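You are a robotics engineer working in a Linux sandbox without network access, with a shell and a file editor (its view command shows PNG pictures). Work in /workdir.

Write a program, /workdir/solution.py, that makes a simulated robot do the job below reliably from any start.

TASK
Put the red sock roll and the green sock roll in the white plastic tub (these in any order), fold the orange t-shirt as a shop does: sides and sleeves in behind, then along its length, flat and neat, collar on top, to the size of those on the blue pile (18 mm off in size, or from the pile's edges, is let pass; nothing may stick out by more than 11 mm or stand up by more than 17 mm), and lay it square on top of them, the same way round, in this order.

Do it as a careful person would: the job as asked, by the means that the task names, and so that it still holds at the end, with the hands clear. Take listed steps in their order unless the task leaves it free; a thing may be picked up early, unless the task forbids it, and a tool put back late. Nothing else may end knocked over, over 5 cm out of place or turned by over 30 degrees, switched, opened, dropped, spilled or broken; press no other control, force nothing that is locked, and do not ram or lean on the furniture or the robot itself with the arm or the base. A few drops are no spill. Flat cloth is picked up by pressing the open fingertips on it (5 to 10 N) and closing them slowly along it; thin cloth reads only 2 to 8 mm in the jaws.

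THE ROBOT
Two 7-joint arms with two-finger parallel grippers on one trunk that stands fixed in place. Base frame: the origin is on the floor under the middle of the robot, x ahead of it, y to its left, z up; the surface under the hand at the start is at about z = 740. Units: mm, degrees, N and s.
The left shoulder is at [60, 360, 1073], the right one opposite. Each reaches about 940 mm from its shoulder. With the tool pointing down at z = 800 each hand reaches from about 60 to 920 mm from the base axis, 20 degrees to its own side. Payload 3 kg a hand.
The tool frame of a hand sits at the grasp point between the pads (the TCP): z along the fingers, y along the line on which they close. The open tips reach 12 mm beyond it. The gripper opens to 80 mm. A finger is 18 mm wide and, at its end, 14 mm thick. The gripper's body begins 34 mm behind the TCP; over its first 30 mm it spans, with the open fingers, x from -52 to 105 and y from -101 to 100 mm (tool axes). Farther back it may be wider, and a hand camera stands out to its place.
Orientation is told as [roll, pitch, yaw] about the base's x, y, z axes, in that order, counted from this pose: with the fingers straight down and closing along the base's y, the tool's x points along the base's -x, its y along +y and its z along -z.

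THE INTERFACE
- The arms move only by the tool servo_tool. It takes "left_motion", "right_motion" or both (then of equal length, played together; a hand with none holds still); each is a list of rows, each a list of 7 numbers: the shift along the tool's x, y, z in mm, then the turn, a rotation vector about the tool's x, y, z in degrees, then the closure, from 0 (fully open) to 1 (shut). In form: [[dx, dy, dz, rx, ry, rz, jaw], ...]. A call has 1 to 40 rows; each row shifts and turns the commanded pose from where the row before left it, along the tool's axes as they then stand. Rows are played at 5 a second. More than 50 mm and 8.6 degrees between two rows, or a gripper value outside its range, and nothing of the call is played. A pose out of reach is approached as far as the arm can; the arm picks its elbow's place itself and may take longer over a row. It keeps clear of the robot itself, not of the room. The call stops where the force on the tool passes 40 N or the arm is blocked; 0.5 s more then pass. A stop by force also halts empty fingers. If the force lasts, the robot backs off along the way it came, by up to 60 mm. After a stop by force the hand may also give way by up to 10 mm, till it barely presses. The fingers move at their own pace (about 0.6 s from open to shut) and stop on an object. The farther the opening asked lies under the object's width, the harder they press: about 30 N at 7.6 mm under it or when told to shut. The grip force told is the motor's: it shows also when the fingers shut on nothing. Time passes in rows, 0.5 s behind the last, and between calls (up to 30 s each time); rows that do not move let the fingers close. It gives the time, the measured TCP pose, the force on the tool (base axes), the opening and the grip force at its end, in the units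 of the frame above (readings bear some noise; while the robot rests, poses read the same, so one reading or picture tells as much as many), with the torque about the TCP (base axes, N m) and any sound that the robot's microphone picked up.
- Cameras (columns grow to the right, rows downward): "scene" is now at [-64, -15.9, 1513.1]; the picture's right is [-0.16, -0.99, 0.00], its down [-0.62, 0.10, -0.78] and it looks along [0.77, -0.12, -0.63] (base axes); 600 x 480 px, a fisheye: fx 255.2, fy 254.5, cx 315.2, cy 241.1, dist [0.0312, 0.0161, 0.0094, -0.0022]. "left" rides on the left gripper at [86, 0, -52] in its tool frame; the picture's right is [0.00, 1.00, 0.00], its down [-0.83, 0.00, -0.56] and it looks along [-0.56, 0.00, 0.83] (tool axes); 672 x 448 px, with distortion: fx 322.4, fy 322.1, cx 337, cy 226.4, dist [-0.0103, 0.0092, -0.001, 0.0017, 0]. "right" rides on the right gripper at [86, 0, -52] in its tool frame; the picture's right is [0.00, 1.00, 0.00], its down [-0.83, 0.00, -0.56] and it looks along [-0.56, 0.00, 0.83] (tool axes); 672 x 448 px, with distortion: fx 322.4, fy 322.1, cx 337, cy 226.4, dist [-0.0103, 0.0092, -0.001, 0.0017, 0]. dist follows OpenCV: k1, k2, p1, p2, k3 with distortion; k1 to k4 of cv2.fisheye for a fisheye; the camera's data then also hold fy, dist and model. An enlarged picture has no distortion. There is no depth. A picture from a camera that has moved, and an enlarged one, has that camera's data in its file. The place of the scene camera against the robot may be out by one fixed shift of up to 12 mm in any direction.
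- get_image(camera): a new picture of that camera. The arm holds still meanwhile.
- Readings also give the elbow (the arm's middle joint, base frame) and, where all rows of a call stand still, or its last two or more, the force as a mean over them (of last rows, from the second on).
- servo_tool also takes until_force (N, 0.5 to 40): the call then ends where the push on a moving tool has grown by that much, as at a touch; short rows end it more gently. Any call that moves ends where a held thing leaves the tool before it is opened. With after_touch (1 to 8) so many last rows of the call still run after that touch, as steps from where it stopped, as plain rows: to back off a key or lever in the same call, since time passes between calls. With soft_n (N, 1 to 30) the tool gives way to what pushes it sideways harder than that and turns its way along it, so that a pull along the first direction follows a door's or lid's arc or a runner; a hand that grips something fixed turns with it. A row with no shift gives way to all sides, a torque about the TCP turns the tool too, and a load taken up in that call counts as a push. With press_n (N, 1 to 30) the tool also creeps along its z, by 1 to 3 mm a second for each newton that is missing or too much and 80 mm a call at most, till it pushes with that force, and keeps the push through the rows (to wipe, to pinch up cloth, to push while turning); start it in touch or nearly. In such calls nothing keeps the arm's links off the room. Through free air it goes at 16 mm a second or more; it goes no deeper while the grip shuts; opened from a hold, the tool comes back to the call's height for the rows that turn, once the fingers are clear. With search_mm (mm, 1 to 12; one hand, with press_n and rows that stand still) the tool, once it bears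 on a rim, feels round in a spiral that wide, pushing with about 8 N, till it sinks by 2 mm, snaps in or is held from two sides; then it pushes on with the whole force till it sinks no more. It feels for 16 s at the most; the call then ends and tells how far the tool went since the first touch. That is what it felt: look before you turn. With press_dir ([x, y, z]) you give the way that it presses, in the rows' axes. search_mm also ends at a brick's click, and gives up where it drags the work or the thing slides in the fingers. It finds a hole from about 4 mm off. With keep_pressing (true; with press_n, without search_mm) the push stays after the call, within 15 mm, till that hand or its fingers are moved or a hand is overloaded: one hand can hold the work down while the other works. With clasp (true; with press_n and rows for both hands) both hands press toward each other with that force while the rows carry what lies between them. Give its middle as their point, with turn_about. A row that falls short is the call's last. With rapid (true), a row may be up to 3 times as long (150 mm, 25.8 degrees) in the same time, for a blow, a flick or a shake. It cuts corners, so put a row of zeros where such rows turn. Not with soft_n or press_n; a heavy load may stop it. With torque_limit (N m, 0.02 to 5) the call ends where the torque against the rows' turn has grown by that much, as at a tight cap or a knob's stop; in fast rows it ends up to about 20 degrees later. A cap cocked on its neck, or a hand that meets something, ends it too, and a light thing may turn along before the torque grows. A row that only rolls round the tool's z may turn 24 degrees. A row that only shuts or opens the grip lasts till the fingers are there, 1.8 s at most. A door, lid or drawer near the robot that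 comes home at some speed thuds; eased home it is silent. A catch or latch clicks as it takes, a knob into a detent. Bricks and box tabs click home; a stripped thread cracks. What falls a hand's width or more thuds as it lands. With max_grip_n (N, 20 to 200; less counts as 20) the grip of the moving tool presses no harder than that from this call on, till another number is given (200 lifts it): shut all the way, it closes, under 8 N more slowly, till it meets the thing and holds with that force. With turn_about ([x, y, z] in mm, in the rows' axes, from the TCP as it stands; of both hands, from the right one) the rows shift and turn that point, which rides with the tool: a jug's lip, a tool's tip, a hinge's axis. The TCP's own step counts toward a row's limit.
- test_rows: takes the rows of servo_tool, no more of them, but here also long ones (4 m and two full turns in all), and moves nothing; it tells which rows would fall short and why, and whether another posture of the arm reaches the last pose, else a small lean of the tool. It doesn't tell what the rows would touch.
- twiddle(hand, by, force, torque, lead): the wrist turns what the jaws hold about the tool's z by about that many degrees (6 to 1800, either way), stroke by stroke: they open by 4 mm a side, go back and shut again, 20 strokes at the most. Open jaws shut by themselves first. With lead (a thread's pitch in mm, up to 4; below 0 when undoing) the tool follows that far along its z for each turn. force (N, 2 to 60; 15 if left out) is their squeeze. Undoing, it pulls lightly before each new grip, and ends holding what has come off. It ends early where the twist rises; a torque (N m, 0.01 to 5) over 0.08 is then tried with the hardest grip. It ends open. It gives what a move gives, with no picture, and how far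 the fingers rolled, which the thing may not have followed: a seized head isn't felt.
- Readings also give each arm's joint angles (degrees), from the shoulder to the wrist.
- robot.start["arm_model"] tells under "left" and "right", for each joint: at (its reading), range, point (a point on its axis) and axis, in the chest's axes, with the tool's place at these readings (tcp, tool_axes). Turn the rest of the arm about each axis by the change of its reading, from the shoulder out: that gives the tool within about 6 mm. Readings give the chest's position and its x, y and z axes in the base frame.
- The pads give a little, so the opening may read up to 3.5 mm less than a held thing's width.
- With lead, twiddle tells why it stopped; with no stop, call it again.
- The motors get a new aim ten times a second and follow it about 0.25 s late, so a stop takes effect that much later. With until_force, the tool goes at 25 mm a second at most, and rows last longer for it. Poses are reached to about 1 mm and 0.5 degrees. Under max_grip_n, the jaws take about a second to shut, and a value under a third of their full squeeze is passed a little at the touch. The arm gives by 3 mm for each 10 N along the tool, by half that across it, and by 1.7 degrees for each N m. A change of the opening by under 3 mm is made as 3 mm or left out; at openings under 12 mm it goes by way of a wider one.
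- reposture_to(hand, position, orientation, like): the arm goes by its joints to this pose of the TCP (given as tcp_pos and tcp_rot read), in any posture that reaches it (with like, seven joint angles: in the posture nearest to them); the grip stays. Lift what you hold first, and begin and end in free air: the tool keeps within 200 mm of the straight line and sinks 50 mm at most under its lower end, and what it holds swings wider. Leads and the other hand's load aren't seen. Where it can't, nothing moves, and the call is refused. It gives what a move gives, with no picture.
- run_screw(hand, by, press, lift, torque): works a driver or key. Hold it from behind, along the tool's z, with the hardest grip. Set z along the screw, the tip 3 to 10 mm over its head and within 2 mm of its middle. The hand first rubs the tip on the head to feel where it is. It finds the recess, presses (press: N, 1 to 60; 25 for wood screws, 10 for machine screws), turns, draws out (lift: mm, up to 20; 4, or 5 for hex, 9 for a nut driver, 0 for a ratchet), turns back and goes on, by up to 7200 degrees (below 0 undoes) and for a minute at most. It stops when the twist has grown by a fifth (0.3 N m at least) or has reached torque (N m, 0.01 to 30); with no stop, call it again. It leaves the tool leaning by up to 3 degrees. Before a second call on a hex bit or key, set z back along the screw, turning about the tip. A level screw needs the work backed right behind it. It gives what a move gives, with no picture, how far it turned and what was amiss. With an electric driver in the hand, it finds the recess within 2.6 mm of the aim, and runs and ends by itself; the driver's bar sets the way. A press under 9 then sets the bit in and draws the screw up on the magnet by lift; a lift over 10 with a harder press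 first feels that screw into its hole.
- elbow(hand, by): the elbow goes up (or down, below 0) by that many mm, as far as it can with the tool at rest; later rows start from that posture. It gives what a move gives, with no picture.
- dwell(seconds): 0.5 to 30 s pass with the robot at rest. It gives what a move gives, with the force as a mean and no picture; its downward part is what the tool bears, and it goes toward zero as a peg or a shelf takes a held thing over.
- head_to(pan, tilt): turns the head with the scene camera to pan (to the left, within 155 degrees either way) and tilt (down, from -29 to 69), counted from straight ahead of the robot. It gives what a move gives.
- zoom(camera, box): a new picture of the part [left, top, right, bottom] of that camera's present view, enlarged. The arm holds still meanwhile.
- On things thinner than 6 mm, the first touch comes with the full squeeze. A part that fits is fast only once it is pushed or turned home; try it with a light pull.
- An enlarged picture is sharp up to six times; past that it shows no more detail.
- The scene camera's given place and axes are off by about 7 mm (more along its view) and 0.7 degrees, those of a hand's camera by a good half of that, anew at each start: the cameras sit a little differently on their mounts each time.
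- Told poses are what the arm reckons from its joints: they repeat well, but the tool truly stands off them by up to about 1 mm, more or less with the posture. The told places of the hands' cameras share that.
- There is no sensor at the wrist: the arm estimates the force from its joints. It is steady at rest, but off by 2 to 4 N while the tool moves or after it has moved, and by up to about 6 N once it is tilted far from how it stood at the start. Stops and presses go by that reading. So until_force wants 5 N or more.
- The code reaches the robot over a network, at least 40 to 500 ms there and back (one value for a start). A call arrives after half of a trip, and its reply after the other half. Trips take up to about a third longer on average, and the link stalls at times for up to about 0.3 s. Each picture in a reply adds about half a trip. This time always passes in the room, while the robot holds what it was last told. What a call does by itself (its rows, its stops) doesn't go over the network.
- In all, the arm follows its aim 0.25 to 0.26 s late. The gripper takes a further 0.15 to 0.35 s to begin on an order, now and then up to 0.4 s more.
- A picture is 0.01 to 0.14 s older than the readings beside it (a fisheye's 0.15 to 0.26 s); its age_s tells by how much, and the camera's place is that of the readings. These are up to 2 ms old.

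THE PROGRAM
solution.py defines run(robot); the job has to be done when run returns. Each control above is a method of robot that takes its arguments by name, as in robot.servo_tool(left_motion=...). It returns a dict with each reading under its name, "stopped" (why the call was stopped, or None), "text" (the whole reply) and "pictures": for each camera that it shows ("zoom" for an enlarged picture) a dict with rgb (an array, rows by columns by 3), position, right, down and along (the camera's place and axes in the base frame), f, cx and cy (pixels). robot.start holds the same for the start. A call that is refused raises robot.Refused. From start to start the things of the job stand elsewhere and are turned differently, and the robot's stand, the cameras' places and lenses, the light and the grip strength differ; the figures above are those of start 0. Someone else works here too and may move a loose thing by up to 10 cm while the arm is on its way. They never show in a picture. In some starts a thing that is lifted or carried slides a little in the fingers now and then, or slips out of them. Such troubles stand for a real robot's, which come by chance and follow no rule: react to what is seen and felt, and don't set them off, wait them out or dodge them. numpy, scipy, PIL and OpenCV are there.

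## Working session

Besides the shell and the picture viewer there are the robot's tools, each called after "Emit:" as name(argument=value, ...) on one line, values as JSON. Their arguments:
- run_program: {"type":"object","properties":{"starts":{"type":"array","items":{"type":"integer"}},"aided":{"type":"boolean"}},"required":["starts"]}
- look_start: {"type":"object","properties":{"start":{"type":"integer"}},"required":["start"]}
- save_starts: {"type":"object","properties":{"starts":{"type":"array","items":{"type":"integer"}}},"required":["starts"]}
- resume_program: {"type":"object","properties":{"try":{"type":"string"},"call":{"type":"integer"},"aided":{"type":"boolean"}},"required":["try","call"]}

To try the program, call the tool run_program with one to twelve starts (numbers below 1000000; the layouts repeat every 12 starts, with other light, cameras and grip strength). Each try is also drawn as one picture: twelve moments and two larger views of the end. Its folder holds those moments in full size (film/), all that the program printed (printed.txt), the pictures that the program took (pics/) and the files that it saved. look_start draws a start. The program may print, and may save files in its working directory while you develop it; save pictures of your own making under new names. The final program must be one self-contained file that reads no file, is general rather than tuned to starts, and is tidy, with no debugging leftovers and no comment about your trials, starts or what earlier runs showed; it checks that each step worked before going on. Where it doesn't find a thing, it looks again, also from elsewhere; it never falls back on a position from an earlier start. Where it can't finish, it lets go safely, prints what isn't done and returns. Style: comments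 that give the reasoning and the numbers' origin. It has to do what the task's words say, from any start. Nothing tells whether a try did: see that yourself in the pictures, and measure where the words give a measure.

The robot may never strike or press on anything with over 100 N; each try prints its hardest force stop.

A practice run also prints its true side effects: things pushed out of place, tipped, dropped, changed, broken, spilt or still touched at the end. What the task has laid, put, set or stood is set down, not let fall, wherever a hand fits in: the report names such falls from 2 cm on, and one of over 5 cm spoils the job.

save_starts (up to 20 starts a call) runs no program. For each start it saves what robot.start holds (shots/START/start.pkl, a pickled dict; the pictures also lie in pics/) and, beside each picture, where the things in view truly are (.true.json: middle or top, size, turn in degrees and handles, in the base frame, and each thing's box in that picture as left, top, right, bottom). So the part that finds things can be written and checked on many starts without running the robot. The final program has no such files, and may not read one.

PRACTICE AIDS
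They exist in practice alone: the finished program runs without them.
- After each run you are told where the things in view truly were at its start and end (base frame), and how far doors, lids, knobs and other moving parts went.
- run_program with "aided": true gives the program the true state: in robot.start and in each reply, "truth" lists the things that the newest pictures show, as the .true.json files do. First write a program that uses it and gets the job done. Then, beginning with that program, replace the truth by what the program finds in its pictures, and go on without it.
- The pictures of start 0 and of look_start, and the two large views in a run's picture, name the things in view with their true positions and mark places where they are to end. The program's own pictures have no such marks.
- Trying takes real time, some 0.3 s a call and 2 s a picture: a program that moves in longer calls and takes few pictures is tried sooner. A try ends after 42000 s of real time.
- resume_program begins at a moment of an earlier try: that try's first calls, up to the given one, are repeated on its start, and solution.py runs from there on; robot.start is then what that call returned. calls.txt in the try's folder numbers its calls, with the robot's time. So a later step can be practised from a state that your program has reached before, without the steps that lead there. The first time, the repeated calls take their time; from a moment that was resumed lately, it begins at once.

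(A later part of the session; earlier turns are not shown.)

```bash
cd /workdir && cat src/a_head.py src/b_arms.py src/c_vision.py
```

```text
"""Put two sock rolls in the tub, fold the orange t-shirt and lay it on the blue pile."""
import cv2
import numpy as np
from scipy.ndimage import binary_fill_holes, map_coordinates
from scipy.optimize import least_squares
from scipy.spatial.transform import Rotation

HANDS = ("left", "right")
OTHER = {"left": "right", "right": "left"}
SIDE = {"left": 1.0, "right": -1.0}           # sign of the arm's side along the base's y

TABLE = 740.0                                 # height of the top, from the robot's description
TIPS = 12.0                                   # the finger tips reach this far beyond the TCP
SHUT = 0.0                                    # jaw openings are given in mm throughout
OPEN = 80.0


class Trouble(Exception):
    """A step did not work and there is no safe way to go on with it."""


class Lost(Exception):
    """The shirt is out of reach for good."""


def unit(v):
    v = np.asarray(v, float)
    return v / (np.linalg.norm(v) + 1e-9)


def heading(degrees):
    return np.array([np.cos(np.radians(degrees)), np.sin(np.radians(degrees))])


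def bearing(v):
    return float(np.degrees(np.arctan2(v[1], v[0])))


def across(v):
    """The flat vector a quarter turn to the left of v."""
    return np.array([-v[1], v[0]], float)


def wrap(degrees, period=360.0):
    return (degrees + period / 2) % period - period / 2


class Box:
    """An upright box on the table: middle, bearing of its length, length, width, top height."""

    def __init__(self, middle, turn, length, width, top):
        self.middle, self.turn = np.asarray(middle, float), turn
        self.length, self.width, self.top = length, width, top

    def moved(self, middle, turn):
        return Box(middle, turn, self.length, self.width, self.top)

    def turned_like(self, turn):
        """The same box, with the side that points nearest to that bearing counted as its length."""
        quarters = round((turn - self.turn) / 90)
        sides = (self.width, self.length) if quarters % 2 else (self.length, self.width)
        return Box(self.middle, self.turn + 90 * quarters, *sides, self.top)

    def local(self, points):
        d = np.asarray(points, float)[..., :2] - self.middle
        return d @ heading(self.turn), d @ across(heading(self.turn))

    def gap(self, points):
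        """Flat distance of points from the box, below zero inside it."""
        a, b = self.local(points)
        a, b = np.abs(a) - self.length / 2, np.abs(b) - self.width / 2
        return np.hypot(np.maximum(a, 0), np.maximum(b, 0)) + np.minimum(np.maximum(a, b), 0)

    def corners(self):
        a, b = heading(self.turn) * self.length / 2, across(heading(self.turn)) * self.width / 2
        return self.middle + np.array([a + b, a - b, -a - b, -a + b])


# ---------------------------------------------------------------- arms
# A pose is [x, y, z, yaw, lean x, lean y, opening]. The place is that between the finger tips.
# The fingers point down, are turned by yaw about the vertical, and their tips are then swung by
# the lean (degrees) toward that flat direction. Unlike a rotation matrix this keeps count of
# which way round the wrist is wound. The camera is on the side opposite to heading(yaw).

DOWN = np.diag([-1.0, 1.0, -1.0])             # tool axes with the fingers down and yaw 0
CAMERA = np.array([86.0, 0.0, -52.0])         # a hand camera's told place in the tool's axes
ROW_SHIFT, ROW_TURN = 47.0, 8.3               # just under the limits of a row, 50 mm and 8.6 degrees
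# From the arm model: the wrist centre lies 219 mm behind the tips and 88 mm to the side, and is
# 719 mm from the shoulder with the elbow straight. The margin keeps the elbow a little bent.
WRIST_BACK, WRIST_ASIDE, WRIST_REACH = 219.0, 88.0, 706.0


def shoulder(hand):
    return np.array([60.0, 360.0 * SIDE[hand], 1073.0])


def pose(xy, z, yaw=0.0, opening=OPEN, lean=(0.0, 0.0)):
    return np.array([xy[0], xy[1], z, yaw, lean[0], lean[1], opening], float)


def changed(p, xy=None, z=None, yaw=None, opening=None, lean=None):
    """A copy of pose p with the named parts replaced."""
    return pose(p[:2] if xy is None else xy, p[2] if z is None else z, p[3] if yaw is None else yaw,
                p[6] if opening is None else opening, p[4:6] if lean is None else lean)


def swing(lean):
    return Rotation.from_rotvec([lean[1], -lean[0], 0.0], degrees=True).as_matrix()


def tool_axes(p):
    return swing(p[4:6]) @ Rotation.from_euler("z", p[3], degrees=True).as_matrix() @ DOWN


def tcp(p):
    return p[:3] - TIPS * tool_axes(p)[:, 2]


def drawn_back(p, distance):
    """Pose p, drawn back along its fingers."""
    return np.r_[p[:3] - distance * tool_axes(p)[:, 2], p[3:]]


def touching(p, level=TABLE):
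    """Pose p at the height at which the lowest corner of its fingers, 18 by 14 mm, meets the level."""
    axes = tool_axes(p)
    return changed(p, z=level + 9 * abs(axes[2, 0]) + (p[6] / 2 + 14) * abs(axes[2, 1]))


def wrist_distance(hand, p):
    along = tool_axes(p)[:, 2]
    out = p[:3] - WRIST_BACK * along - shoulder(hand)
    return np.linalg.norm(out - WRIST_ASIDE * unit(out - (out @ along) * along))


def reachable(hand, p, front=0.0):
    """Pose p, leaned away from the shoulder as the arm's length needs.

    It is raised if the gripper's body would then touch the table, which begins at x = front.
    """
    away = unit(p[:2] - shoulder(hand)[:2])
    for extra in range(71):
        q = changed(p, lean=p[4:6] + extra * away)
        if wrist_distance(hand, q) <= WRIST_REACH:
            body = body_points(q)
            return changed(q, z=q[2] + TABLE + 4 - body[body[:, 0] > front - 25, 2].min(initial=TABLE + 4))
    raise Trouble("the %s hand cannot reach %s" % (hand, np.round(p[:3])))


def yaw_fits(hand, xy, yaw):
    """The last joint turns 209 degrees one way and 119 the other, counted from the arm's plane."""
    turn = (yaw - bearing(np.asarray(xy) - shoulder(hand)[:2])) * SIDE[hand]
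    return -197.0 < turn < 107.0


# The underside of the gripper's body and of its camera, in the tool's axes.
BODY = np.array([(x, y, -34.0) for x in (-34, 0, 34) for y in np.linspace(-101, 101, 9)]
                + [(-52, y, -50.0) for y in (-40, 0, 40)]
                + [(x, y, -34.0) for x in (65, 85, 105) for y in (-25, 0, 25)])


def body_points(p):
    return tcp(p) + BODY @ tool_axes(p).T


def clearance(p, boxes):
    """Least distance of the hand, but for its tips, from the table and from the boxes on it."""
    fingers = [(x, s * (p[6] / 2 + d), z) for x in (-10, 10) for s in (-1, 1) for d, z in ((16, 0.0), (32, -22.0))]
    points = tcp(p) + np.vstack([BODY, fingers]) @ tool_axes(p).T
    least = points[:, 2].min() - TABLE
    for box in boxes:
        least = min(least, np.maximum(box.gap(points), points[:, 2] - box.top).min())
    return least


class Arms:
    """Moves both hands through poses given in the base frame."""

    def __init__(self, robot):
        self.robot = robot
        self.now = robot.start
        self.front = 0.0                      # x of the table's front edge, once it is known
        self.yaw = {h: 0.0 for h in HANDS}
        self.opening = {h: min(self.width(h), OPEN) for h in HANDS}

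    def width(self, hand):
        return self.now[hand + "_width"]

    def force(self, hand):
        return np.array(self.now[hand + "_ft_force"], float)

    def holds(self, hand):
        """Cloth reads 2 to 8 mm in shut jaws, empty ones read 0."""
        return self.opening[hand] == SHUT and self.width(hand) > 0.8

    def at(self, hand):
        """The measured pose, with the opening last asked for."""
        axes = Rotation.from_euler("xyz", self.now[hand + "_tcp_rot"], degrees=True).as_matrix() @ DOWN
        lean = unit(axes[:2, 2]) * np.degrees(np.arccos(np.clip(-axes[2, 2], -1, 1)))
        yaw = bearing((swing(lean).T @ axes @ DOWN)[:2, 0])
        yaw = self.yaw[hand] + wrap(yaw - self.yaw[hand])
        return np.array([*(self.now[hand + "_tcp_pos"] + TIPS * axes[:, 2]), yaw, *lean, self.opening[hand]])

    def _rows(self, hand, poses):
        rows, last = [], self.at(hand)
        for p in poses:
            axes = tool_axes(last)
            turn = Rotation.from_matrix(axes.T @ tool_axes(p)).as_rotvec(degrees=True)
            rows.append([float(v) for v in (*(axes.T @ (tcp(p) - tcp(last))), *turn, np.clip(1 - p[6] / OPEN, 0, 1))])
            last = p
        return rows

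    def _leg(self, begin, end, rows, speed):
        """Equal steps for all hands from one set of poses to the next, each within a row's limits."""
        for hand in begin:
            rows = max(rows, int(np.ceil(np.linalg.norm(end[hand][:3] - begin[hand][:3]) / speed)))
        while True:
            steps = {}
            for hand in begin:
                line = [begin[hand] + (end[hand] - begin[hand]) * k / rows for k in range(rows + 1)]
                steps[hand] = [line[0]] + [reachable(hand, p, self.front) for p in line[1:]]
            turn = max(np.degrees(Rotation.from_matrix(tool_axes(p).T @ tool_axes(q)).magnitude())
                       for s in steps.values() for p, q in zip(s, s[1:]))
            wound = max(abs(end[h][3] - begin[h][3]) / rows for h in begin)
            if max(turn, wound) <= ROW_TURN or rows > 60:
                return {hand: s[1:] for hand, s in steps.items()}
            rows += 1

    def go(self, *legs, **options):
        """Play legs, each {hand: pose} with an optional "speed" (mm a row) or least number of "rows".

        A hand that a leg does not name stays where it is. Returns False if a call was cut short.
        """
        hands = [h for h in HANDS if any(h in leg for leg in legs)]
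        path = {h: [] for h in hands}
        last = {h: self.at(h) for h in hands}
        for leg in legs:
            end = {h: leg.get(h, last[h]) for h in hands}
            steps = self._leg(last, end, leg.get("rows", 1), leg.get("speed", ROW_SHIFT))
            for hand in hands:
                path[hand] += steps[hand]
                last[hand] = steps[hand][-1]
        for k in range(0, len(path[hands[0]]), 40):
            part = {h: path[h][k:k + 40] for h in hands}
            try:
                self.now = self.robot.servo_tool(**{h + "_motion": self._rows(h, part[h]) for h in hands}, **options)
            except self.robot.Refused as refusal:
                raise Trouble("a move was refused: %s" % refusal) from None
            off = {h: np.linalg.norm([tcp(p) - self.now[h + "_tcp_pos"] for p in part[h]], axis=1) for h in hands}
            cut = bool(self.now["stopped"]) or "out of reach" in self.now["text"]
            reached = int(np.argmin(sum(off.values()))) if cut else -1
            for hand in hands:
                self.yaw[hand], self.opening[hand] = part[hand][reached][3], round(part[hand][reached][6], 3)
            if cut:
                return False
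        return True

    def must(self, *legs, **options):
        if not self.go(*legs, **options):
            raise Trouble("a move was cut short: %s" % (self.now["stopped"] or "out of reach"))

    def reposture(self, hand, p, like):
        """Take an empty hand through free air to pose p, in the posture nearest to those joint angles."""
        angles = Rotation.from_matrix(tool_axes(p) @ DOWN).as_euler("xyz", degrees=True)
        try:
            self.now = self.robot.reposture_to(hand=hand, position=tcp(p).tolist(), orientation=angles.tolist(), like=like)
            self.yaw[hand] = p[3]
        except self.robot.Refused:
            self.must({hand: changed(p, opening=self.opening[hand])})

    def raise_elbows(self, hands=HANDS):
        """The elbows drift from move to move. At their highest they leave the most room between the arms."""
        for hand in hands:
            self.now = self.robot.elbow(hand=hand, by=200)


# ---------------------------------------------------------------- seeing
# Pictures are redrawn as plans: views from straight above of a level plane, GRID mm to a pixel,
# with the far side up and the robot's left on the left.

GRID = 1.5
PLAN_X = 1270.0 - GRID * np.arange(560)
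PLAN_Y = 750.0 - GRID * np.arange(1060)


def project(picture, points):
    """Column and row at which points of the base frame appear in a picture."""
    d = np.asarray(points, float) - picture["position"]
    depth = np.maximum(d @ picture["along"], 1e-6)
    x, y = d @ picture["right"] / depth, d @ picture["down"] / depth
    if picture.get("model") == "fisheye":
        r = np.hypot(x, y) + 1e-9
        t, k = np.arctan(r), picture["dist"]
        s = t * (1 + k[0] * t ** 2 + k[1] * t ** 4 + k[2] * t ** 6 + k[3] * t ** 8) / r
        x, y = x * s, y * s
    elif "dist" in picture:
        k1, k2, p1, p2, k3 = picture["dist"]
        r2 = np.minimum(x * x + y * y, 4.0)
        s = 1 + k1 * r2 + k2 * r2 ** 2 + k3 * r2 ** 3
        x, y = (x * s + 2 * p1 * x * y + p2 * (r2 + 2 * x * x), y * s + p1 * (r2 + 2 * y * y) + 2 * p2 * x * y)
    return picture["cx"] + picture["f"] * x, picture["cy"] + picture.get("fy", picture["f"]) * y


def to_base(rows, columns):
    return np.stack([PLAN_X[0] - GRID * np.asarray(rows), PLAN_Y[0] - GRID * np.asarray(columns)], -1)


def to_plan(points):
    """Column and row in a plan of flat points."""
    points = np.asarray(points, float)
    return np.stack([(PLAN_Y[0] - points[..., 1]) / GRID, (PLAN_X[0] - points[..., 0]) / GRID], -1)


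def plan(picture, z, layer):
    """A layer (an array the size of the picture) redrawn on the level plane at height z."""
    grid = np.stack(np.broadcast_arrays(PLAN_X[:, None], PLAN_Y[None, :], z), -1).astype(np.float32)
    u, v = project(picture, grid)
    return cv2.remap(layer, u.astype(np.float32), v.astype(np.float32), cv2.INTER_LINEAR)


def unhidden(picture):
    """Pixels of a hand camera that its own open fingers, low on both sides, cannot cover."""
    v, u = np.indices(picture["rgb"].shape[:2])
    down, aside = (v - picture["cy"]) / picture["f"], np.abs(u - picture["cx"]) / picture["f"]
    return (down < 0.245) | (aside < 0.32) | (aside > 0.4 + down)


def tints(picture):
    """Log red/green, log blue/green and log brightness, each less that of the wooden top.

    Ratios do not change in a shadow, and taking the wood's off removes the camera's colour cast.
    """
    logs = np.log(cv2.GaussianBlur(picture["rgb"], (0, 0), 0.7).astype(np.float32) + 3)
    t = np.dstack([logs[..., 0] - logs[..., 1], logs[..., 2] - logs[..., 1], logs[..., 1]])
    # The wood is sought among the pixels that show the plane of the top within the arms' reach.
    # Under all casts its ratios lie near 0.22 and -0.33, so the search starts there.
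    u, v = project(picture, np.mgrid[560:1100:6, -450:350:6, TABLE:TABLE + 1].reshape(3, -1).T)
    seen = (u >= 0) & (u < t.shape[1]) & (v >= 0) & (v < t.shape[0])
    some, wood = t[v[seen].astype(int), u[seen].astype(int)], np.array([0.22, -0.33, 4.8])
    for spread in (0.13, 0.09, 0.06):
        near = (np.abs(some[:, :2] - wood[:2]).max(1) < spread) & (some[:, 2] > 4.0)
        if near.sum() > 50:
            wood = np.median(some[near], axis=0)
    return t - wood.astype(np.float32)


def coloured(picture, colour):
    """Mask of a colour. The bounds lie about half way between its tints and the wood's (0, 0)."""
    red, blue, light = np.moveaxis(tints(picture), -1, 0)
    if colour == "orange":                    # tints about (0.16, -0.41)
        mask = (red - blue > 0.27) & (blue < -0.14) & (red > -0.02) & (red < 0.45) & (light > -2.0)
    elif colour == "red":                     # (0.73, 0.23)
        mask = (red > 0.42) & (light > -1.8)
    elif colour == "green":                   # (-0.66, -0.15)
        mask = (red < -0.3) & (blue < 0.12) & (red + blue < -0.35) & (light > -1.8)
    elif colour == "blue":                    # (-0.48, 0.6), against grey as well
        mask = (blue - red > 0.72) & (blue > 0.35)
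    elif colour == "warm":                    # against the grey wall; seen from the side, orange cloth shines like wood
        mask = red - blue > -0.15
    elif colour == "wood":
        mask = (np.abs(red) < 0.13) & (np.abs(blue) < 0.14) & (light > -1.0)
    else:                                     # white or grey, (-0.2, 0.25)
        mask = (blue - red > 0.2) & (blue - red < 0.72) & (blue > 0.08) & (light > -1.6)
    return mask.astype(np.float32)


def patches(mask, least):
    """The connected patches of a plan mask with at least that area (mm2), largest first."""
    count, labels, stats, _ = cv2.connectedComponentsWithStats(mask.astype(np.uint8), connectivity=4)
    order = sorted(range(1, count), key=lambda k: -stats[k, cv2.CC_STAT_AREA])
    return [labels == k for k in order if stats[k, cv2.CC_STAT_AREA] * GRID ** 2 >= least]


def points_of(mask):
    return to_base(*np.nonzero(mask))


def opened(mask, size):
    disc = cv2.getStructuringElement(cv2.MORPH_ELLIPSE, (size, size))
    return cv2.morphologyEx(mask.astype(np.uint8), cv2.MORPH_OPEN, disc) > 0


def box_round(points, top):
    middle, (a, b), turn = cv2.minAreaRect(points.astype(np.float32))
    return Box(middle, wrap(turn if a >= b else turn + 90, 180), max(a, b) + GRID, min(a, b) + GRID, top)


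# Colour, the lowest and highest level of its outline, its top, its rough length and width, and by
# what share these may be off. A roll is oval, so its width depends on how it lies.
THINGS = {
    "red sock roll": ("red", 754.0, 770.0, 785.0, 66.0, 42.0, 0.4),
    "green sock roll": ("green", 754.0, 770.0, 785.0, 66.0, 42.0, 0.4),
    "tub": ("grey", 750.0, 785.0, 785.0, 182.0, 129.0, 0.25),
    "basket": ("grey", 750.0, 800.0, 800.0, 310.0, 234.0, 0.15),
    "pile": ("blue", 750.0, 776.0, 781.0, 230.0, 207.0, 0.2),
    "full pile": ("blue", 750.0, 790.0, 781.0, 240.0, 214.0, 0.45),
}
# What lies in or on a thing belongs to its footprint.
CONTENTS = {"basket": ("orange",), "tub": ("red", "green"), "full pile": ("orange",)}


def find_box(picture, name, left_edge=np.inf):
    """The footprint of a thing that is wholly in view, or None.

    Redrawn at its top's height, a thing's sides smear toward the camera; redrawn at its foot's,
    away from it. What both plans share is the footprint. Past the table's left edge lies the room,
    which is as grey as the basket.
    """
    colour, low, high, top, length, width, leeway = THINGS[name]
    mask, clear = coloured(picture, colour), unhidden(picture).astype(np.float32)
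    for content in CONTENTS.get(name, ()):
        mask = np.maximum(mask, cv2.dilate(coloured(picture, content), np.ones((5, 5))))
    shared = (plan(picture, low, mask * clear) > 0.5) & (plan(picture, high, mask * clear) > 0.5) & (PLAN_Y < left_edge)
    unseen = np.minimum(plan(picture, low, clear), plan(picture, high, clear)) < 0.5
    unseen = cv2.dilate(unseen.astype(np.uint8), np.ones((5, 5))) > 0
    for patch in patches(opened(binary_fill_holes(shared), 19 if name == "basket" else 3), 0.45 * length * width):
        box = box_round(points_of(patch), top)
        # A thing that touches the edge of the view may be cut off, so its size must fit closely.
        allowed = 0.06 if (patch & unseen).any() else leeway
        if max(abs(box.length / length - 1), abs(box.width / width - 1)) < allowed:
            return box
    return None


def table_edges(picture):
    """The front and the left edge of the top, as far as the picture shows it."""
    top = points_of(patches(opened(plan(picture, TABLE, coloured(picture, "wood")) > 0.5, 7), 0.0)[0])
    return np.percentile(top[:, 0], 0.3) - GRID, np.percentile(top[:, 1], 99.85) + GRID


def remounted(picture, error):
    """The picture's camera data corrected by a mount error (shift in mm, turn in degrees; tool axes)."""
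    tool = picture["tool"]
    turn = tool @ Rotation.from_rotvec(error[3:], degrees=True).as_matrix() @ tool.T
    return dict(picture, position=picture["position"] + tool @ error[:3],
                **{axis: turn @ picture[axis] for axis in ("right", "down", "along")})


def wood_grain(picture):
    """The grain of the bare top in the plan, and where it can be trusted."""
    t = tints(picture)
    bare = (np.abs(t[..., :2]).max(-1) < 0.16) & unhidden(picture)
    bare = cv2.morphologyEx(bare.astype(np.uint8), cv2.MORPH_CLOSE, np.ones((3, 3)))
    light = plan(picture, TABLE, np.ascontiguousarray(t[..., 2]))
    trusted = cv2.erode((plan(picture, TABLE, bare.astype(np.float32)) > 0.9).astype(np.uint8), np.ones((13, 13)))
    return (cv2.GaussianBlur(light, (0, 0), 0.8) - cv2.GaussianBlur(light, (0, 0), 4.0)) * trusted, trusted


def grain_matches(first, second, half=22, search=18):
    """Pairs of flat points that show the same spot of grain in two plans, with how sharply they fit."""
    (grain, trusted), (other, also) = first, second
    share = cv2.blur((trusted & also).astype(np.float32), (2 * half + 1, 2 * half + 1))
    edge, pairs = half + search, []
    for i in range(edge, share.shape[0] - edge, half):
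        for j in range(edge, share.shape[1] - edge, half):
            if share[i, j] < 0.9:
                continue
            score = cv2.matchTemplate(other[i - edge:i + edge + 1, j - edge:j + edge + 1],
                                      grain[i - half:i + half + 1, j - half:j + half + 1], cv2.TM_CCORR_NORMED)
            r, c = np.unravel_index(np.argmax(score), score.shape)
            if score[r, c] < 0.4 or min(r, c) == 0 or max(r, c) == 2 * search:
                continue
            # A parabola through the peak gives its place between pixels and its sharpness.
            before, after = np.array([score[r - 1, c], score[r, c - 1]]), np.array([score[r + 1, c], score[r, c + 1]])
            bend = 2 * score[r, c] - before - after + 1e-6
            shift = np.array([r, c]) - search + (after - before) / (2 * bend)
            pairs.append((to_base(i, j), to_base(i + shift[0], j + shift[1]), np.sqrt(bend)))
    return pairs


def mount_errors(pictures):
    """Each hand camera's error on its mount, from views of the top with the wrists turned differently.

    The told places are off by about 4 mm and 0.4 degrees, which is over 10 mm on the table. The
    true mounts are those with which all views put each spot of grain in the same place.
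    """
    part = {"left": slice(0, 6), "right": slice(6, 12)}
    likely = np.tile([4.0] * 3 + [0.4] * 3, 2)
    errors = np.zeros(12)
    for search in (18, 5):
        views = [remounted(p, errors[part[p["hand"]]]) for p in pictures]
        grains = [wood_grain(v) for v in views]
        links = []
        for a in range(len(views)):
            for b in range(a):
                pairs = grain_matches(grains[a], grains[b], search=search)
                if pairs:
                    here, there, weight = map(np.array, zip(*pairs))
                    rays = [(np.c_[flat, np.full(len(flat), TABLE)] - views[k]["position"]) @ camera_axes(views[k])
                            for k, flat in ((a, here), (b, there))]
                    links.append((a, b, *rays, weight))
        if not links:
            break

        def misfit(trial):
            cameras = [remounted(p, trial[part[p["hand"]]]) for p in pictures]
            rest = [(on_table(cameras[a], ra) - on_table(cameras[b], rb)) * w * 3 for a, b, ra, rb, w in links]
            return np.concatenate([r.ravel() for r in rest] + [trial / likely])

        errors = least_squares(misfit, errors, loss="cauchy" if search < 10 else "soft_l1", x_scale=likely).x
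    return {hand: errors[part[hand]] for hand in HANDS}


def camera_axes(picture):
    return np.stack([picture["right"], picture["down"], picture["along"]], 1)


def on_table(picture, rays):
    rays = rays @ camera_axes(picture).T
    return picture["position"][:2] + rays[:, :2] * ((TABLE - picture["position"][2]) / rays[:, 2:])


def skyline(pictures, box):
    """Flat points within a box, and how high above its top the cloth may stand there by all of some level pictures."""
    along, aside, height = np.mgrid[-box.length / 2:box.length / 2:3.0, -box.width / 2:box.width / 2:3.0, 20:75.0]
    flat = box.middle + along[..., None] * heading(box.turn) + aside[..., None] * across(heading(box.turn))
    points = np.concatenate([flat, box.top + height[..., None]], -1)
    for picture in pictures:
        # Widened a little, a thin flap falls on the same point in all pictures.
        cloth = cv2.dilate(coloured(picture, "warm"), np.ones((1, 5)))
        height = height * (map_coordinates(cloth, project(picture, points)[::-1], order=1) > 0.5)
    return flat[:, :, 0].reshape(-1, 2), height.max(-1).ravel()
```

```bash
cd /workdir && cat src/d_cell.py src/e_socks.py src/g_cloth.py
```

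```text
# ---------------------------------------------------------------- the work place

CLEAR = TABLE + 115                           # tips at this height pass over all that is on the table
PILE_SIZE = (241.0, 214.0)                    # the pile's footprint as seen, and the rounds of its edges


class Cell:
    """The robot at its table: its arms, its corrected cameras and what it has found there."""

    def __init__(self, robot):
        self.robot = robot
        self.arms = Arms(robot)
        self.errors = {h: np.zeros(6) for h in HANDS}
        self.boxes = {}                       # where the things are now
        self.home = {}                        # where those were that have been pushed aside
        self.front = None                     # x of the table's front edge
        self.left_edge = np.inf               # y of its left edge
        self.lane = None                      # y of the middle of the shirt when it lies open
        self.hem = None                       # and of its hem

    def picture(self, hand):
        raw = self.robot.get_image(camera=hand)["pictures"][hand]
        return remounted(dict(raw, hand=hand, tool=tool_axes(self.arms.at(hand))), self.errors[hand])

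    def parked(self, hand):
        """High on the hand's own side, out of the other's way."""
        return pose((500.0, 540.0 * SIDE[hand]), TABLE + 290)

    def viewpoint(self, hand, y, lean=-10.0):
        """Leaned back a little at this height, the camera sees from the table's front edge to x = 930."""
        y = np.clip(y * SIDE[hand], -100.0, 540.0) * SIDE[hand]
        return pose((670.0, y), TABLE + 363, lean=(lean, 0.0))

    def travel(self, **goals):
        """Take empty hands to poses in free air, rising first where they are low."""
        here = {h: self.arms.at(h) for h in goals}
        low = {h: changed(p, z=CLEAR) for h, p in here.items() if p[2] < CLEAR - 5}
        self.arms.must(*([low] if low else []), goals)

    def rest(self):
        """Part the empty hands, each toward its own side, and park them with their wrists unwound."""
        self.arms.go({h: changed(p, z=max(p[2], CLEAR)) for h in HANDS for p in [self.arms.at(h)]},
                     {h: changed(p, xy=(p[0], np.clip(p[1] + 130 * SIDE[h], -540, 540)), z=max(p[2], CLEAR + 50))
                      for h in HANDS for p in [self.arms.at(h)]})
        for hand in HANDS:
            self.arms.reposture(hand, self.parked(hand), [0, -5, 0, 135, 0, 50, 0])

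    def view_from(self, hand, p):
        goals, other = {hand: p}, OTHER[hand]
        if abs(self.arms.at(other)[1] - p[1]) < 330 and not self.arms.holds(other):
            goals[other] = self.parked(other)
        self.travel(**goals)
        return self.picture(hand)

    def view(self, hand, y, lean=-10.0):
        return self.view_from(hand, self.viewpoint(hand, y, lean))

    def view_down(self, hand, xy, level):
        """A picture from 320 mm straight above a point. The lean keeps the fingers out of a folded shirt's way."""
        return self.view_from(hand, pose(xy + np.array([45.0, 0.0]), level + 230, lean=(-20.0, 0.0)))

    def find(self, name, hand, picture=None):
        """Look for a thing: in the picture at hand, where it was last seen, then along the table."""
        box = find_box(picture, name, self.left_edge) if picture else None
        places = [(hand, self.boxes[name].middle[1])] if name in self.boxes else []
        places += [(h, y * SIDE[h]) for h in (hand, OTHER[hand]) for y in (330.0, 130.0, 530.0)]
        for h, y in places:
            # The middle of the view lies at x = 770 with the hand upright, and 6.4 mm farther for each degree of lean.
            x = self.boxes[name].middle[0] if name in self.boxes else 860.0 if name == "tub" else 720.0
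            first = np.clip((x - 770) / 6.4, -26.0, 14.0)
            for lean in (first, first + (12 if first > 0 else -10)):
                box = box or find_box(self.view(h, y, lean), name, self.left_edge)
        if box is None:
            raise Trouble("the %s was not found" % name)
        if "pile" in name and name in self.boxes:     # its outline does not tell its collar from its sides
            box = box.turned_like(self.boxes[name].turn)
        self.boxes[name] = box
        return box

    def survey(self):
        """Calibrate both hand cameras on the bare middle of the table, then find its edges and the things."""
        pictures = []
        for hand in HANDS:
            side = SIDE[hand]
            for goal in (pose((640.0, 130.0 * side), TABLE + 358, 0.0, lean=(-10.0, 0.0)),
                         pose((660.0, 60.0 * side), TABLE + 218, -90.0 * side),
                         pose((705.0, 40.0 * side), TABLE + 248, -180.0 * side, lean=(25.0, 0.0))):
                self.arms.must({hand: goal, OTHER[hand]: self.parked(OTHER[hand])})
                pictures.append(self.picture(hand))
        self.errors = mount_errors(pictures)
        self.front = self.arms.front = table_edges(remounted(pictures[0], self.errors["left"]))[0]
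        self.travel(**{h: self.viewpoint(h, 350.0 * SIDE[h], -6.0) for h in HANDS})
        picture = self.picture("left")
        self.left_edge = table_edges(picture)[1]
        self.find("basket", "left", picture)
        self.find("pile", "right", self.picture("right"))

    def obstacles(self):
        return [self.boxes[name] for name in ("basket", "pile", "tub") if name in self.boxes]

    def push(self, name, hand, contact, goal):
        """Bring the hand against a thing, push that to the box goal and look where it is.

        contact(box, play) is the hand's pose against the box, or that many mm short of it. Both
        open fingers bear on the thing, 94 mm apart, so that it takes the hand's turn as well.
        """
        arms, box = self.arms, self.boxes[name]
        self.home.setdefault(name.split()[-1], box)
        start, end = contact(box, 18.0), contact(goal, 0.0)
        self.travel(**{hand: changed(start, z=CLEAR + 20)})
        arms.must({hand: changed(start, z=box.top + 40), "speed": 30})
        if arms.go({hand: start}, until_force=12):
            arms.go({hand: contact(box, 0.0), "speed": 9})
            # A light thing judders as it slides, which can trip the force stop. One that is blocked gets no farther.
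            for _ in range(4):
                before = arms.at(hand)
                if arms.go({hand: end, "speed": 11}) or np.linalg.norm(arms.at(hand)[:2] - before[:2]) < 10:
                    break
            here = arms.at(hand)
            arms.go({hand: changed(here, xy=here[:2] + (contact(goal, 12.0) - end)[:2])})
            self.boxes[name] = goal.moved(goal.middle + here[:2] - end[:2], goal.turn)
        return self.find(name, hand)

    def move_basket(self, goal, within):
        """Push the empty basket away by its near wall, or draw it back by the inside of that wall."""
        def contact(box, play):
            # Half a finger is 9 mm. The tips reach 22 mm below the rim, so the body stays above it.
            beyond = -7 - play if way[0] > 0 else 20 + play
            return pose(box.middle + (beyond - box.length / 2) * heading(box.turn), box.top - 22, box.turn)

        for _ in range(3):
            way = goal.middle - self.boxes["basket"].middle
            if np.linalg.norm(way) > within:
                self.push("basket", "left", contact, goal)

    def push_pile(self, name, face, goal):
        """Push the pile by its lower shirt, which carries what lies on it. The face is counted in quarter turns from the fold's."""
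        # The folded shirts narrow toward the fold, so their sides slant by about 4 degrees.
        slant = (0, 86, 180, -86)[face]
        # The lean keeps all but the tips off the upper layers, and a full pile has more of them. The wrist
        # cannot wind so far that the camera is always on the outside, and over the pile it needs more lean.
        flip, lean = (0, 15.0) if wrap(goal.turn + slant) > -45 else (180, 22.0)
        lean += 9.0 * (name == "full pile")

        def contact(box, play):
            inward = wrap(box.turn + slant)
            xy = box.middle - (PILE_SIZE[face % 2] / 2 + 4 + play) * heading(inward)
            return pose(xy, TABLE + 11, inward + flip, OPEN, lean * heading(inward))

        seen = self.push(name, "right", contact, goal)
        self.boxes["pile"] = self.boxes["pile"].moved(seen.middle, seen.turn)

    def move_pile(self, name, goal, within):
        """Push the pile until it is seen within that many mm of the box goal, and half as many degrees."""
        self.travel(left=self.parked("left"))
        for _ in range(4):
            box = self.boxes[name] = self.boxes["pile"]
            way = goal.middle - box.middle
            if np.linalg.norm(way) < within and abs(goal.turn - box.turn) < within / 2:
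                return
            # The far face is out of reach.
            face = max((k for k in range(4) if heading(box.turn + 90 * k)[0] > -0.7), key=lambda k: way @ heading(box.turn + 90 * k))
            inward = heading(goal.turn + 90 * face)
            # It takes a run to steer the pile or to turn it. What is too much is pushed back next.
            run = max(1.5 * abs(way @ across(inward)), 2.5 * abs(goal.turn - box.turn))
            extra = max(0.0, run - way @ inward) if abs(inward[1]) > 0.7 else 0.0
            self.push_pile(name, face, goal.moved(goal.middle + extra * inward, goal.turn))


# ---------------------------------------------------------------- socks
# The tub stands at the end of the arm's reach. The hand gets there only leaning outward, and it
# can lean only with its camera on the far side. So a roll is taken across its width with that
# lean, turned to point away from the robot and set down in one half of the tub.

SOCKS = ("red sock roll", "green sock roll")
SOCK_SLOT = 35.0                              # half a roll and some play from the tub's middle
SOCK_FREE = 60.0                              # a roll is 53 mm wide when the jaws stop squeezing it
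SOCK_OFFSET = 6.0                             # gripped this far toward its near end, for reach
SOCK_LEAN = 26.0


def over_tub(cell, hand, opening):
    """Look down into the tub from above its near side, and note where it stands now.

    A held roll hides the lower half of the picture. What is left spans 210 mm of the table, so
    a tub that was moved may take a second look from farther out or in.
    """
    tub = cell.boxes["tub"]
    out = unit(tub.middle - shoulder(hand)[:2])
    for short in (120.0, 60.0, 180.0, 230.0):
        cell.travel(**{hand: pose(tub.middle - short * out, TABLE + 310, bearing(out) - 180 * SIDE[hand], opening, 25 * out)})
        picture = cell.picture(hand)
        seen = find_box(picture, "tub")
        if seen:
            cell.boxes["tub"] = seen
            return picture
    raise Trouble("the tub is out of sight")


def socks_in_tub(cell, picture):
    """The middles of the rolls that lie in the tub."""
    inside = {}
    for name in SOCKS:
        points = points_of(opened(plan(picture, TABLE + 30, coloured(picture, THINGS[name][0])) > 0.5, 3))
        # A wall or the other roll may hide much of a roll, whose outline has 3000 mm2.
        if len(points) * GRID ** 2 > 500 and cell.boxes["tub"].gap(np.median(points, axis=0)) < -8:
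            inside[name] = np.median(points, axis=0)
    return inside


def sock_grip(cell, hand, sock, others):
    """The best grip on a roll, and whether it is across its width. Where that has no room, it is by its ends."""
    pile = cell.boxes["pile"]
    level = pile.top if pile.gap(sock.middle) < 0 else TABLE
    options = []
    for crosswise, opening, cost in ((True, 76.0, 0.0), (True, 64.0, 4.0), (False, OPEN, 25.0)):
        # The camera goes to the side that needs the least winding of the wrist.
        yaw = -100 * SIDE[hand] + wrap(sock.turn + 90 * (not crosswise) + 100 * SIDE[hand], 180)
        for lean in np.arange(SOCK_LEAN, -1.0, -2.0):
            p = reachable(hand, pose(sock.middle + crosswise * SOCK_OFFSET * heading(yaw), level + 15, yaw, opening, -lean * heading(yaw)))
            p[2] = max(p[2], touching(p, level)[2] + 3)
            # A cant lifts one finger off the roll's middle. The lean is wanted in the tub.
            cant, room = abs(p[4:6] @ across(heading(yaw))), clearance(p, cell.obstacles() + others)
            options.append((cost + 1.5 * cant + 0.4 * (SOCK_LEAN - lean) + 6 * max(0.0, 5 - room), len(options), p, crosswise))
    return min(options)[2:]


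def move_sock_aside(cell, hand, others):
    """Set the held roll down where there is room all round it, well within reach and lying along the table."""
    arms, here = cell.arms, cell.arms.at(hand)
    spots = [np.array([cell.front + x, here[1] + y]) for x in (90.0, 160.0) for y in (0.0, -100.0, 100.0, 200.0)]
    spot = max(spots, key=lambda s: min(90.0, *(box.gap(s) for box in cell.obstacles() + others)))
    down = pose(spot, TABLE + 16, 180 * round(here[3] / 180), SHUT)
    arms.must({hand: changed(down, z=CLEAR)}, {hand: changed(down, z=down[2] + 25), "speed": 25})
    arms.go({hand: down, "speed": 8}, until_force=7)
    arms.go({hand: changed(arms.at(hand), opening=OPEN)})
    return spot


def take_sock(cell, hand, name):
    """Take a roll across its width. False if the hand ends empty."""
    arms = cell.arms
    sock = cell.find(name, hand)
    for _ in range(5):
        # A last look from close by, in case the roll was moved while the arm was on its way.
        out = unit(sock.middle - shoulder(hand)[:2])
        picture = cell.view_from(hand, pose(sock.middle - 70 * out, TABLE + 190, bearing(out)))
        before, sock = sock, cell.find(name, hand, picture)
        if np.linalg.norm(sock.middle - before.middle) > 30:
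            continue
        other = coloured(picture, THINGS[SOCKS[name == SOCKS[0]]][0]) * unhidden(picture)
        others = [box_round(points_of(patch), sock.top) for patch in patches(opened(plan(picture, TABLE + 22, other) > 0.5, 3), 400.0)]
        grip, crosswise = sock_grip(cell, hand, sock, others)
        note("sock", sock, *others, grip, crosswise)
        arms.must({hand: changed(grip, z=grip[2] + 110)}, {hand: changed(grip, z=grip[2] + 50)})
        arms.go({hand: grip, "speed": 10}, until_force=10)
        if arms.at(hand)[2] < grip[2] + 8:
            arms.go({hand: changed(arms.at(hand), opening=SHUT)})
        arms.go({hand: changed(arms.at(hand), z=grip[2] + 100), "speed": 30})
        if not arms.holds(hand) or crosswise:
            return arms.holds(hand)
        cell.boxes[name] = sock.moved(move_sock_aside(cell, hand, others), 90.0)
        sock = cell.find(name, hand)
    return False


def set_sock_down(cell, hand, taken):
    """Set the held roll in the half of the tub that is free. Returns without it if it was lost."""
    arms = cell.arms
    over_tub(cell, hand, SHUT)
    tub = cell.boxes["tub"]
    along = heading(tub.turn)
    out = across(along) * np.sign(across(along) @ (tub.middle - shoulder(hand)[:2]))
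    slots = [tub.middle + s * SOCK_SLOT * along for s in (-1, 1)]
    slot = max(slots, key=lambda s: min([np.linalg.norm(s - t) for t in taken] or [np.linalg.norm(s - shoulder(hand)[:2])]))
    # The tub is 119 mm wide inside and the roll 64 mm long, so the roll may lie 12 mm short of the middle.
    spot = pose(slot - (12 + SOCK_OFFSET) * out, TABLE + 19, arms.at(hand)[3], SHUT, SOCK_LEAN * out)
    spot[3] += wrap(bearing(-out) - spot[3])
    # With more lean the gripper's body comes down to the rim, and the roll is let go some mm higher.
    spot[2] += max(0.0, tub.top + 2 - body_points(reachable(hand, spot))[:, 2].min())
    arms.must({hand: changed(spot, z=TABLE + 100)}, {hand: changed(spot, z=TABLE + 68), "speed": 20})
    if arms.holds(hand):
        arms.go({hand: spot, "speed": 8}, until_force=7)
        arms.go({hand: changed(arms.at(hand), opening=SOCK_FREE)})
    arms.must({hand: changed(arms.at(hand), z=CLEAR), "speed": 25})


def put_socks_away(cell, hand="right"):
    cell.find("tub", hand)
    inside = {}
    for attempt in range(8):
        left_out = [name for name in SOCKS if name not in inside]
        if not left_out:
            return
        name = left_out[attempt % len(left_out)]
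        try:
            if take_sock(cell, hand, name):
                set_sock_down(cell, hand, list(inside.values()))
        except Trouble as trouble:
            print("socks:", trouble)
        if cell.arms.holds(hand):
            move_sock_aside(cell, hand, [])
        inside = socks_in_tub(cell, over_tub(cell, hand, OPEN))
    raise Trouble("the sock rolls are not both in the tub")


# ---------------------------------------------------------------- handling cloth

PINCH_FORCE = 8.0                             # flat cloth wants 5 to 10 N
PINCH = 40.0                                  # opening that gathers a ridge of 20 mm between the pads
RIDGE = PINCH / 2
LOOSE = 48.0                                  # opening that lets a bunch of cloth go
AJAR = 16.0                                   # and one that just frees a ridge
LAYING_CANT, STROKE = 21.0, 45.0              # let go upright, a pinched edge stays standing or rolls back
PLY = 0.95                                    # what each ply of cloth adds to the reading of shut jaws


def pinch_pose(cell, hand, xy, ridge, opening=PINCH, slack=0.0, level=TABLE):
    """The best pose that pinches up a ridge with about that bearing at the flat point xy.

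    The hand leans where reach or the things on the table ask for it, rather about the line of
    closing than along it, since both tips should touch.
    """
    options = [(abs(tilt) + 3 * abs(cant) + 0.8 * abs(off) + 0.1 * abs(yaw - ridge), yaw, tilt, cant)
               for off in np.arange(-slack, slack + 1, 10.0) for k in range(-2, 3)
               for yaw in [ridge + off + 180 * k] if yaw_fits(hand, xy, yaw)
               for tilt in range(-36, 21, 4) for cant in (-12, -6, 0, 6, 12)]
    for _, yaw, tilt, cant in sorted(options):
        p = touching(pose(xy, level, yaw, opening, tilt * heading(yaw) + cant * across(heading(yaw))), level)
        if wrist_distance(hand, p) <= WRIST_REACH and clearance(p, cell.obstacles()) >= 5:
            return p
    raise Trouble("the %s hand cannot pinch at %s" % (hand, np.round(xy)))


def pinch(cell, plies=4, **grips):
    """Press the open tips on the cloth and shut them. A hand that caught too little tries again, wider and slower.

    A ridge of both the shirt's front and back has four plies. Held by one of them, the other would slide askew.
    """
    arms = cell.arms

    def above(height, speed):
        return {**{h: drawn_back(p, height) for h, p in grips.items()}, "speed": speed}

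    arms.must(above(85, ROW_SHIFT), above(35, 25), above(8, 14))
    used = {}
    for closing_rows, wider in ((1, 8.0), (3, 18.0), (3, None)):
        here = {h: arms.at(h) for h in grips}
        used.update({h: p[6] for h, p in here.items()})
        # Pressing creeps at 16 mm a second or more. Seven rows cover the last 8 mm and build up the force.
        if not arms.go({**here, "rows": 7}, {**{h: changed(p, opening=SHUT) for h, p in here.items()}, "rows": closing_rows},
                       press_n=PINCH_FORCE):
            arms.go({h: changed(arms.at(h), opening=SHUT) for h in grips})
        least = (plies - 1) * PLY if wider else 0.0
        grips = {h: p for h, p in grips.items() if not arms.holds(h) or arms.width(h) < least}
        if not grips:
            return used
        if wider:
            opened_wider = {h: changed(arms.at(h), opening=min(p[6] + wider, OPEN)) for h, p in grips.items()}
            arms.go({h: drawn_back(changed(p, opening=SHUT), 4) for h, p in opened_wider.items()},
                    {h: drawn_back(p, 4) for h, p in opened_wider.items()}, {h: drawn_back(p, 8) for h, p in opened_wider.items()})
    raise Trouble("a pinch caught no cloth")


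def pinch_tip(cell, hand, tip, inward):
    """Take a corner of the shirt, with the ridge running into the cloth."""
    ridge = -90 * SIDE[hand] + wrap(bearing(inward) + 90 * SIDE[hand])
    pinch(cell, **{hand: pinch_pose(cell, hand, tip + 17 * inward, ridge, 46.0, slack=40.0)})


def carry(cell, *legs, **options):
    """Move hands that hold the shirt, and make sure that they still do."""
    holding = [h for h in HANDS if cell.arms.holds(h)]
    done = cell.arms.go(*legs, **options)
    if not all(cell.arms.holds(h) for h in holding if cell.arms.opening[h] == SHUT):
        raise Trouble("the shirt slipped out of the fingers")
    if not done and not options:
        raise Trouble("a move with the shirt was cut short: %s" % (cell.arms.now["stopped"] or "out of reach"))
    return done


def release(poses):
    """The legs that let the cloth go at these poses and rise from it."""
    loose = {h: changed(p, opening=LOOSE) for h, p in poses.items() if h in HANDS}
    return [loose, {**{h: changed(p, z=p[2] + 40) for h, p in loose.items()}, "speed": 20},
            {h: changed(p, z=max(p[2] + 60, CLEAR)) for h, p in loose.items()}]


def canted(leg, forward, share=1.0):
    """The leg with the wrists leading that way, which tips the pinched edge forward."""
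    return {**leg, **{h: changed(leg[h], lean=leg[h][4:6] - share * LAYING_CANT * forward) for h in HANDS}}


def lay_off(leg, forward):
    """The legs that let a fold's edge go from canted hands, so that it falls that way.

    As the fingers open, the hands move on, and the rear finger, which is the higher one, strokes the edge down.
    """
    ajar = {h: changed(leg[h], opening=AJAR) for h in HANDS}
    wide = {h: changed(p, xy=p[:2] + STROKE * forward, opening=AJAR + 40) for h, p in ajar.items()}
    return [ajar, {**wide, "rows": 3}, {**{h: changed(p, z=p[2] + 40) for h, p in wide.items()}, "speed": 16},
            {h: changed(p, z=p[2] + 105) for h, p in wide.items()}]


def keep_one(cell):
    """Open and park the hands, but for one that has hold of the shirt. Returns that hand, or None."""
    arms = cell.arms
    kept = next((h for h in HANDS if arms.holds(h)), None)
    arms.go({h: changed(arms.at(h), opening=OPEN) for h in HANDS if h != kept})
    if kept:
        cell.travel(**{OTHER[kept]: cell.parked(OTHER[kept])})
    else:
        cell.rest()
    return kept


def look(cell, hand, y, z=TABLE + 3):
    return Sight(cell.view(hand, y), z, cell.front + 4)
```

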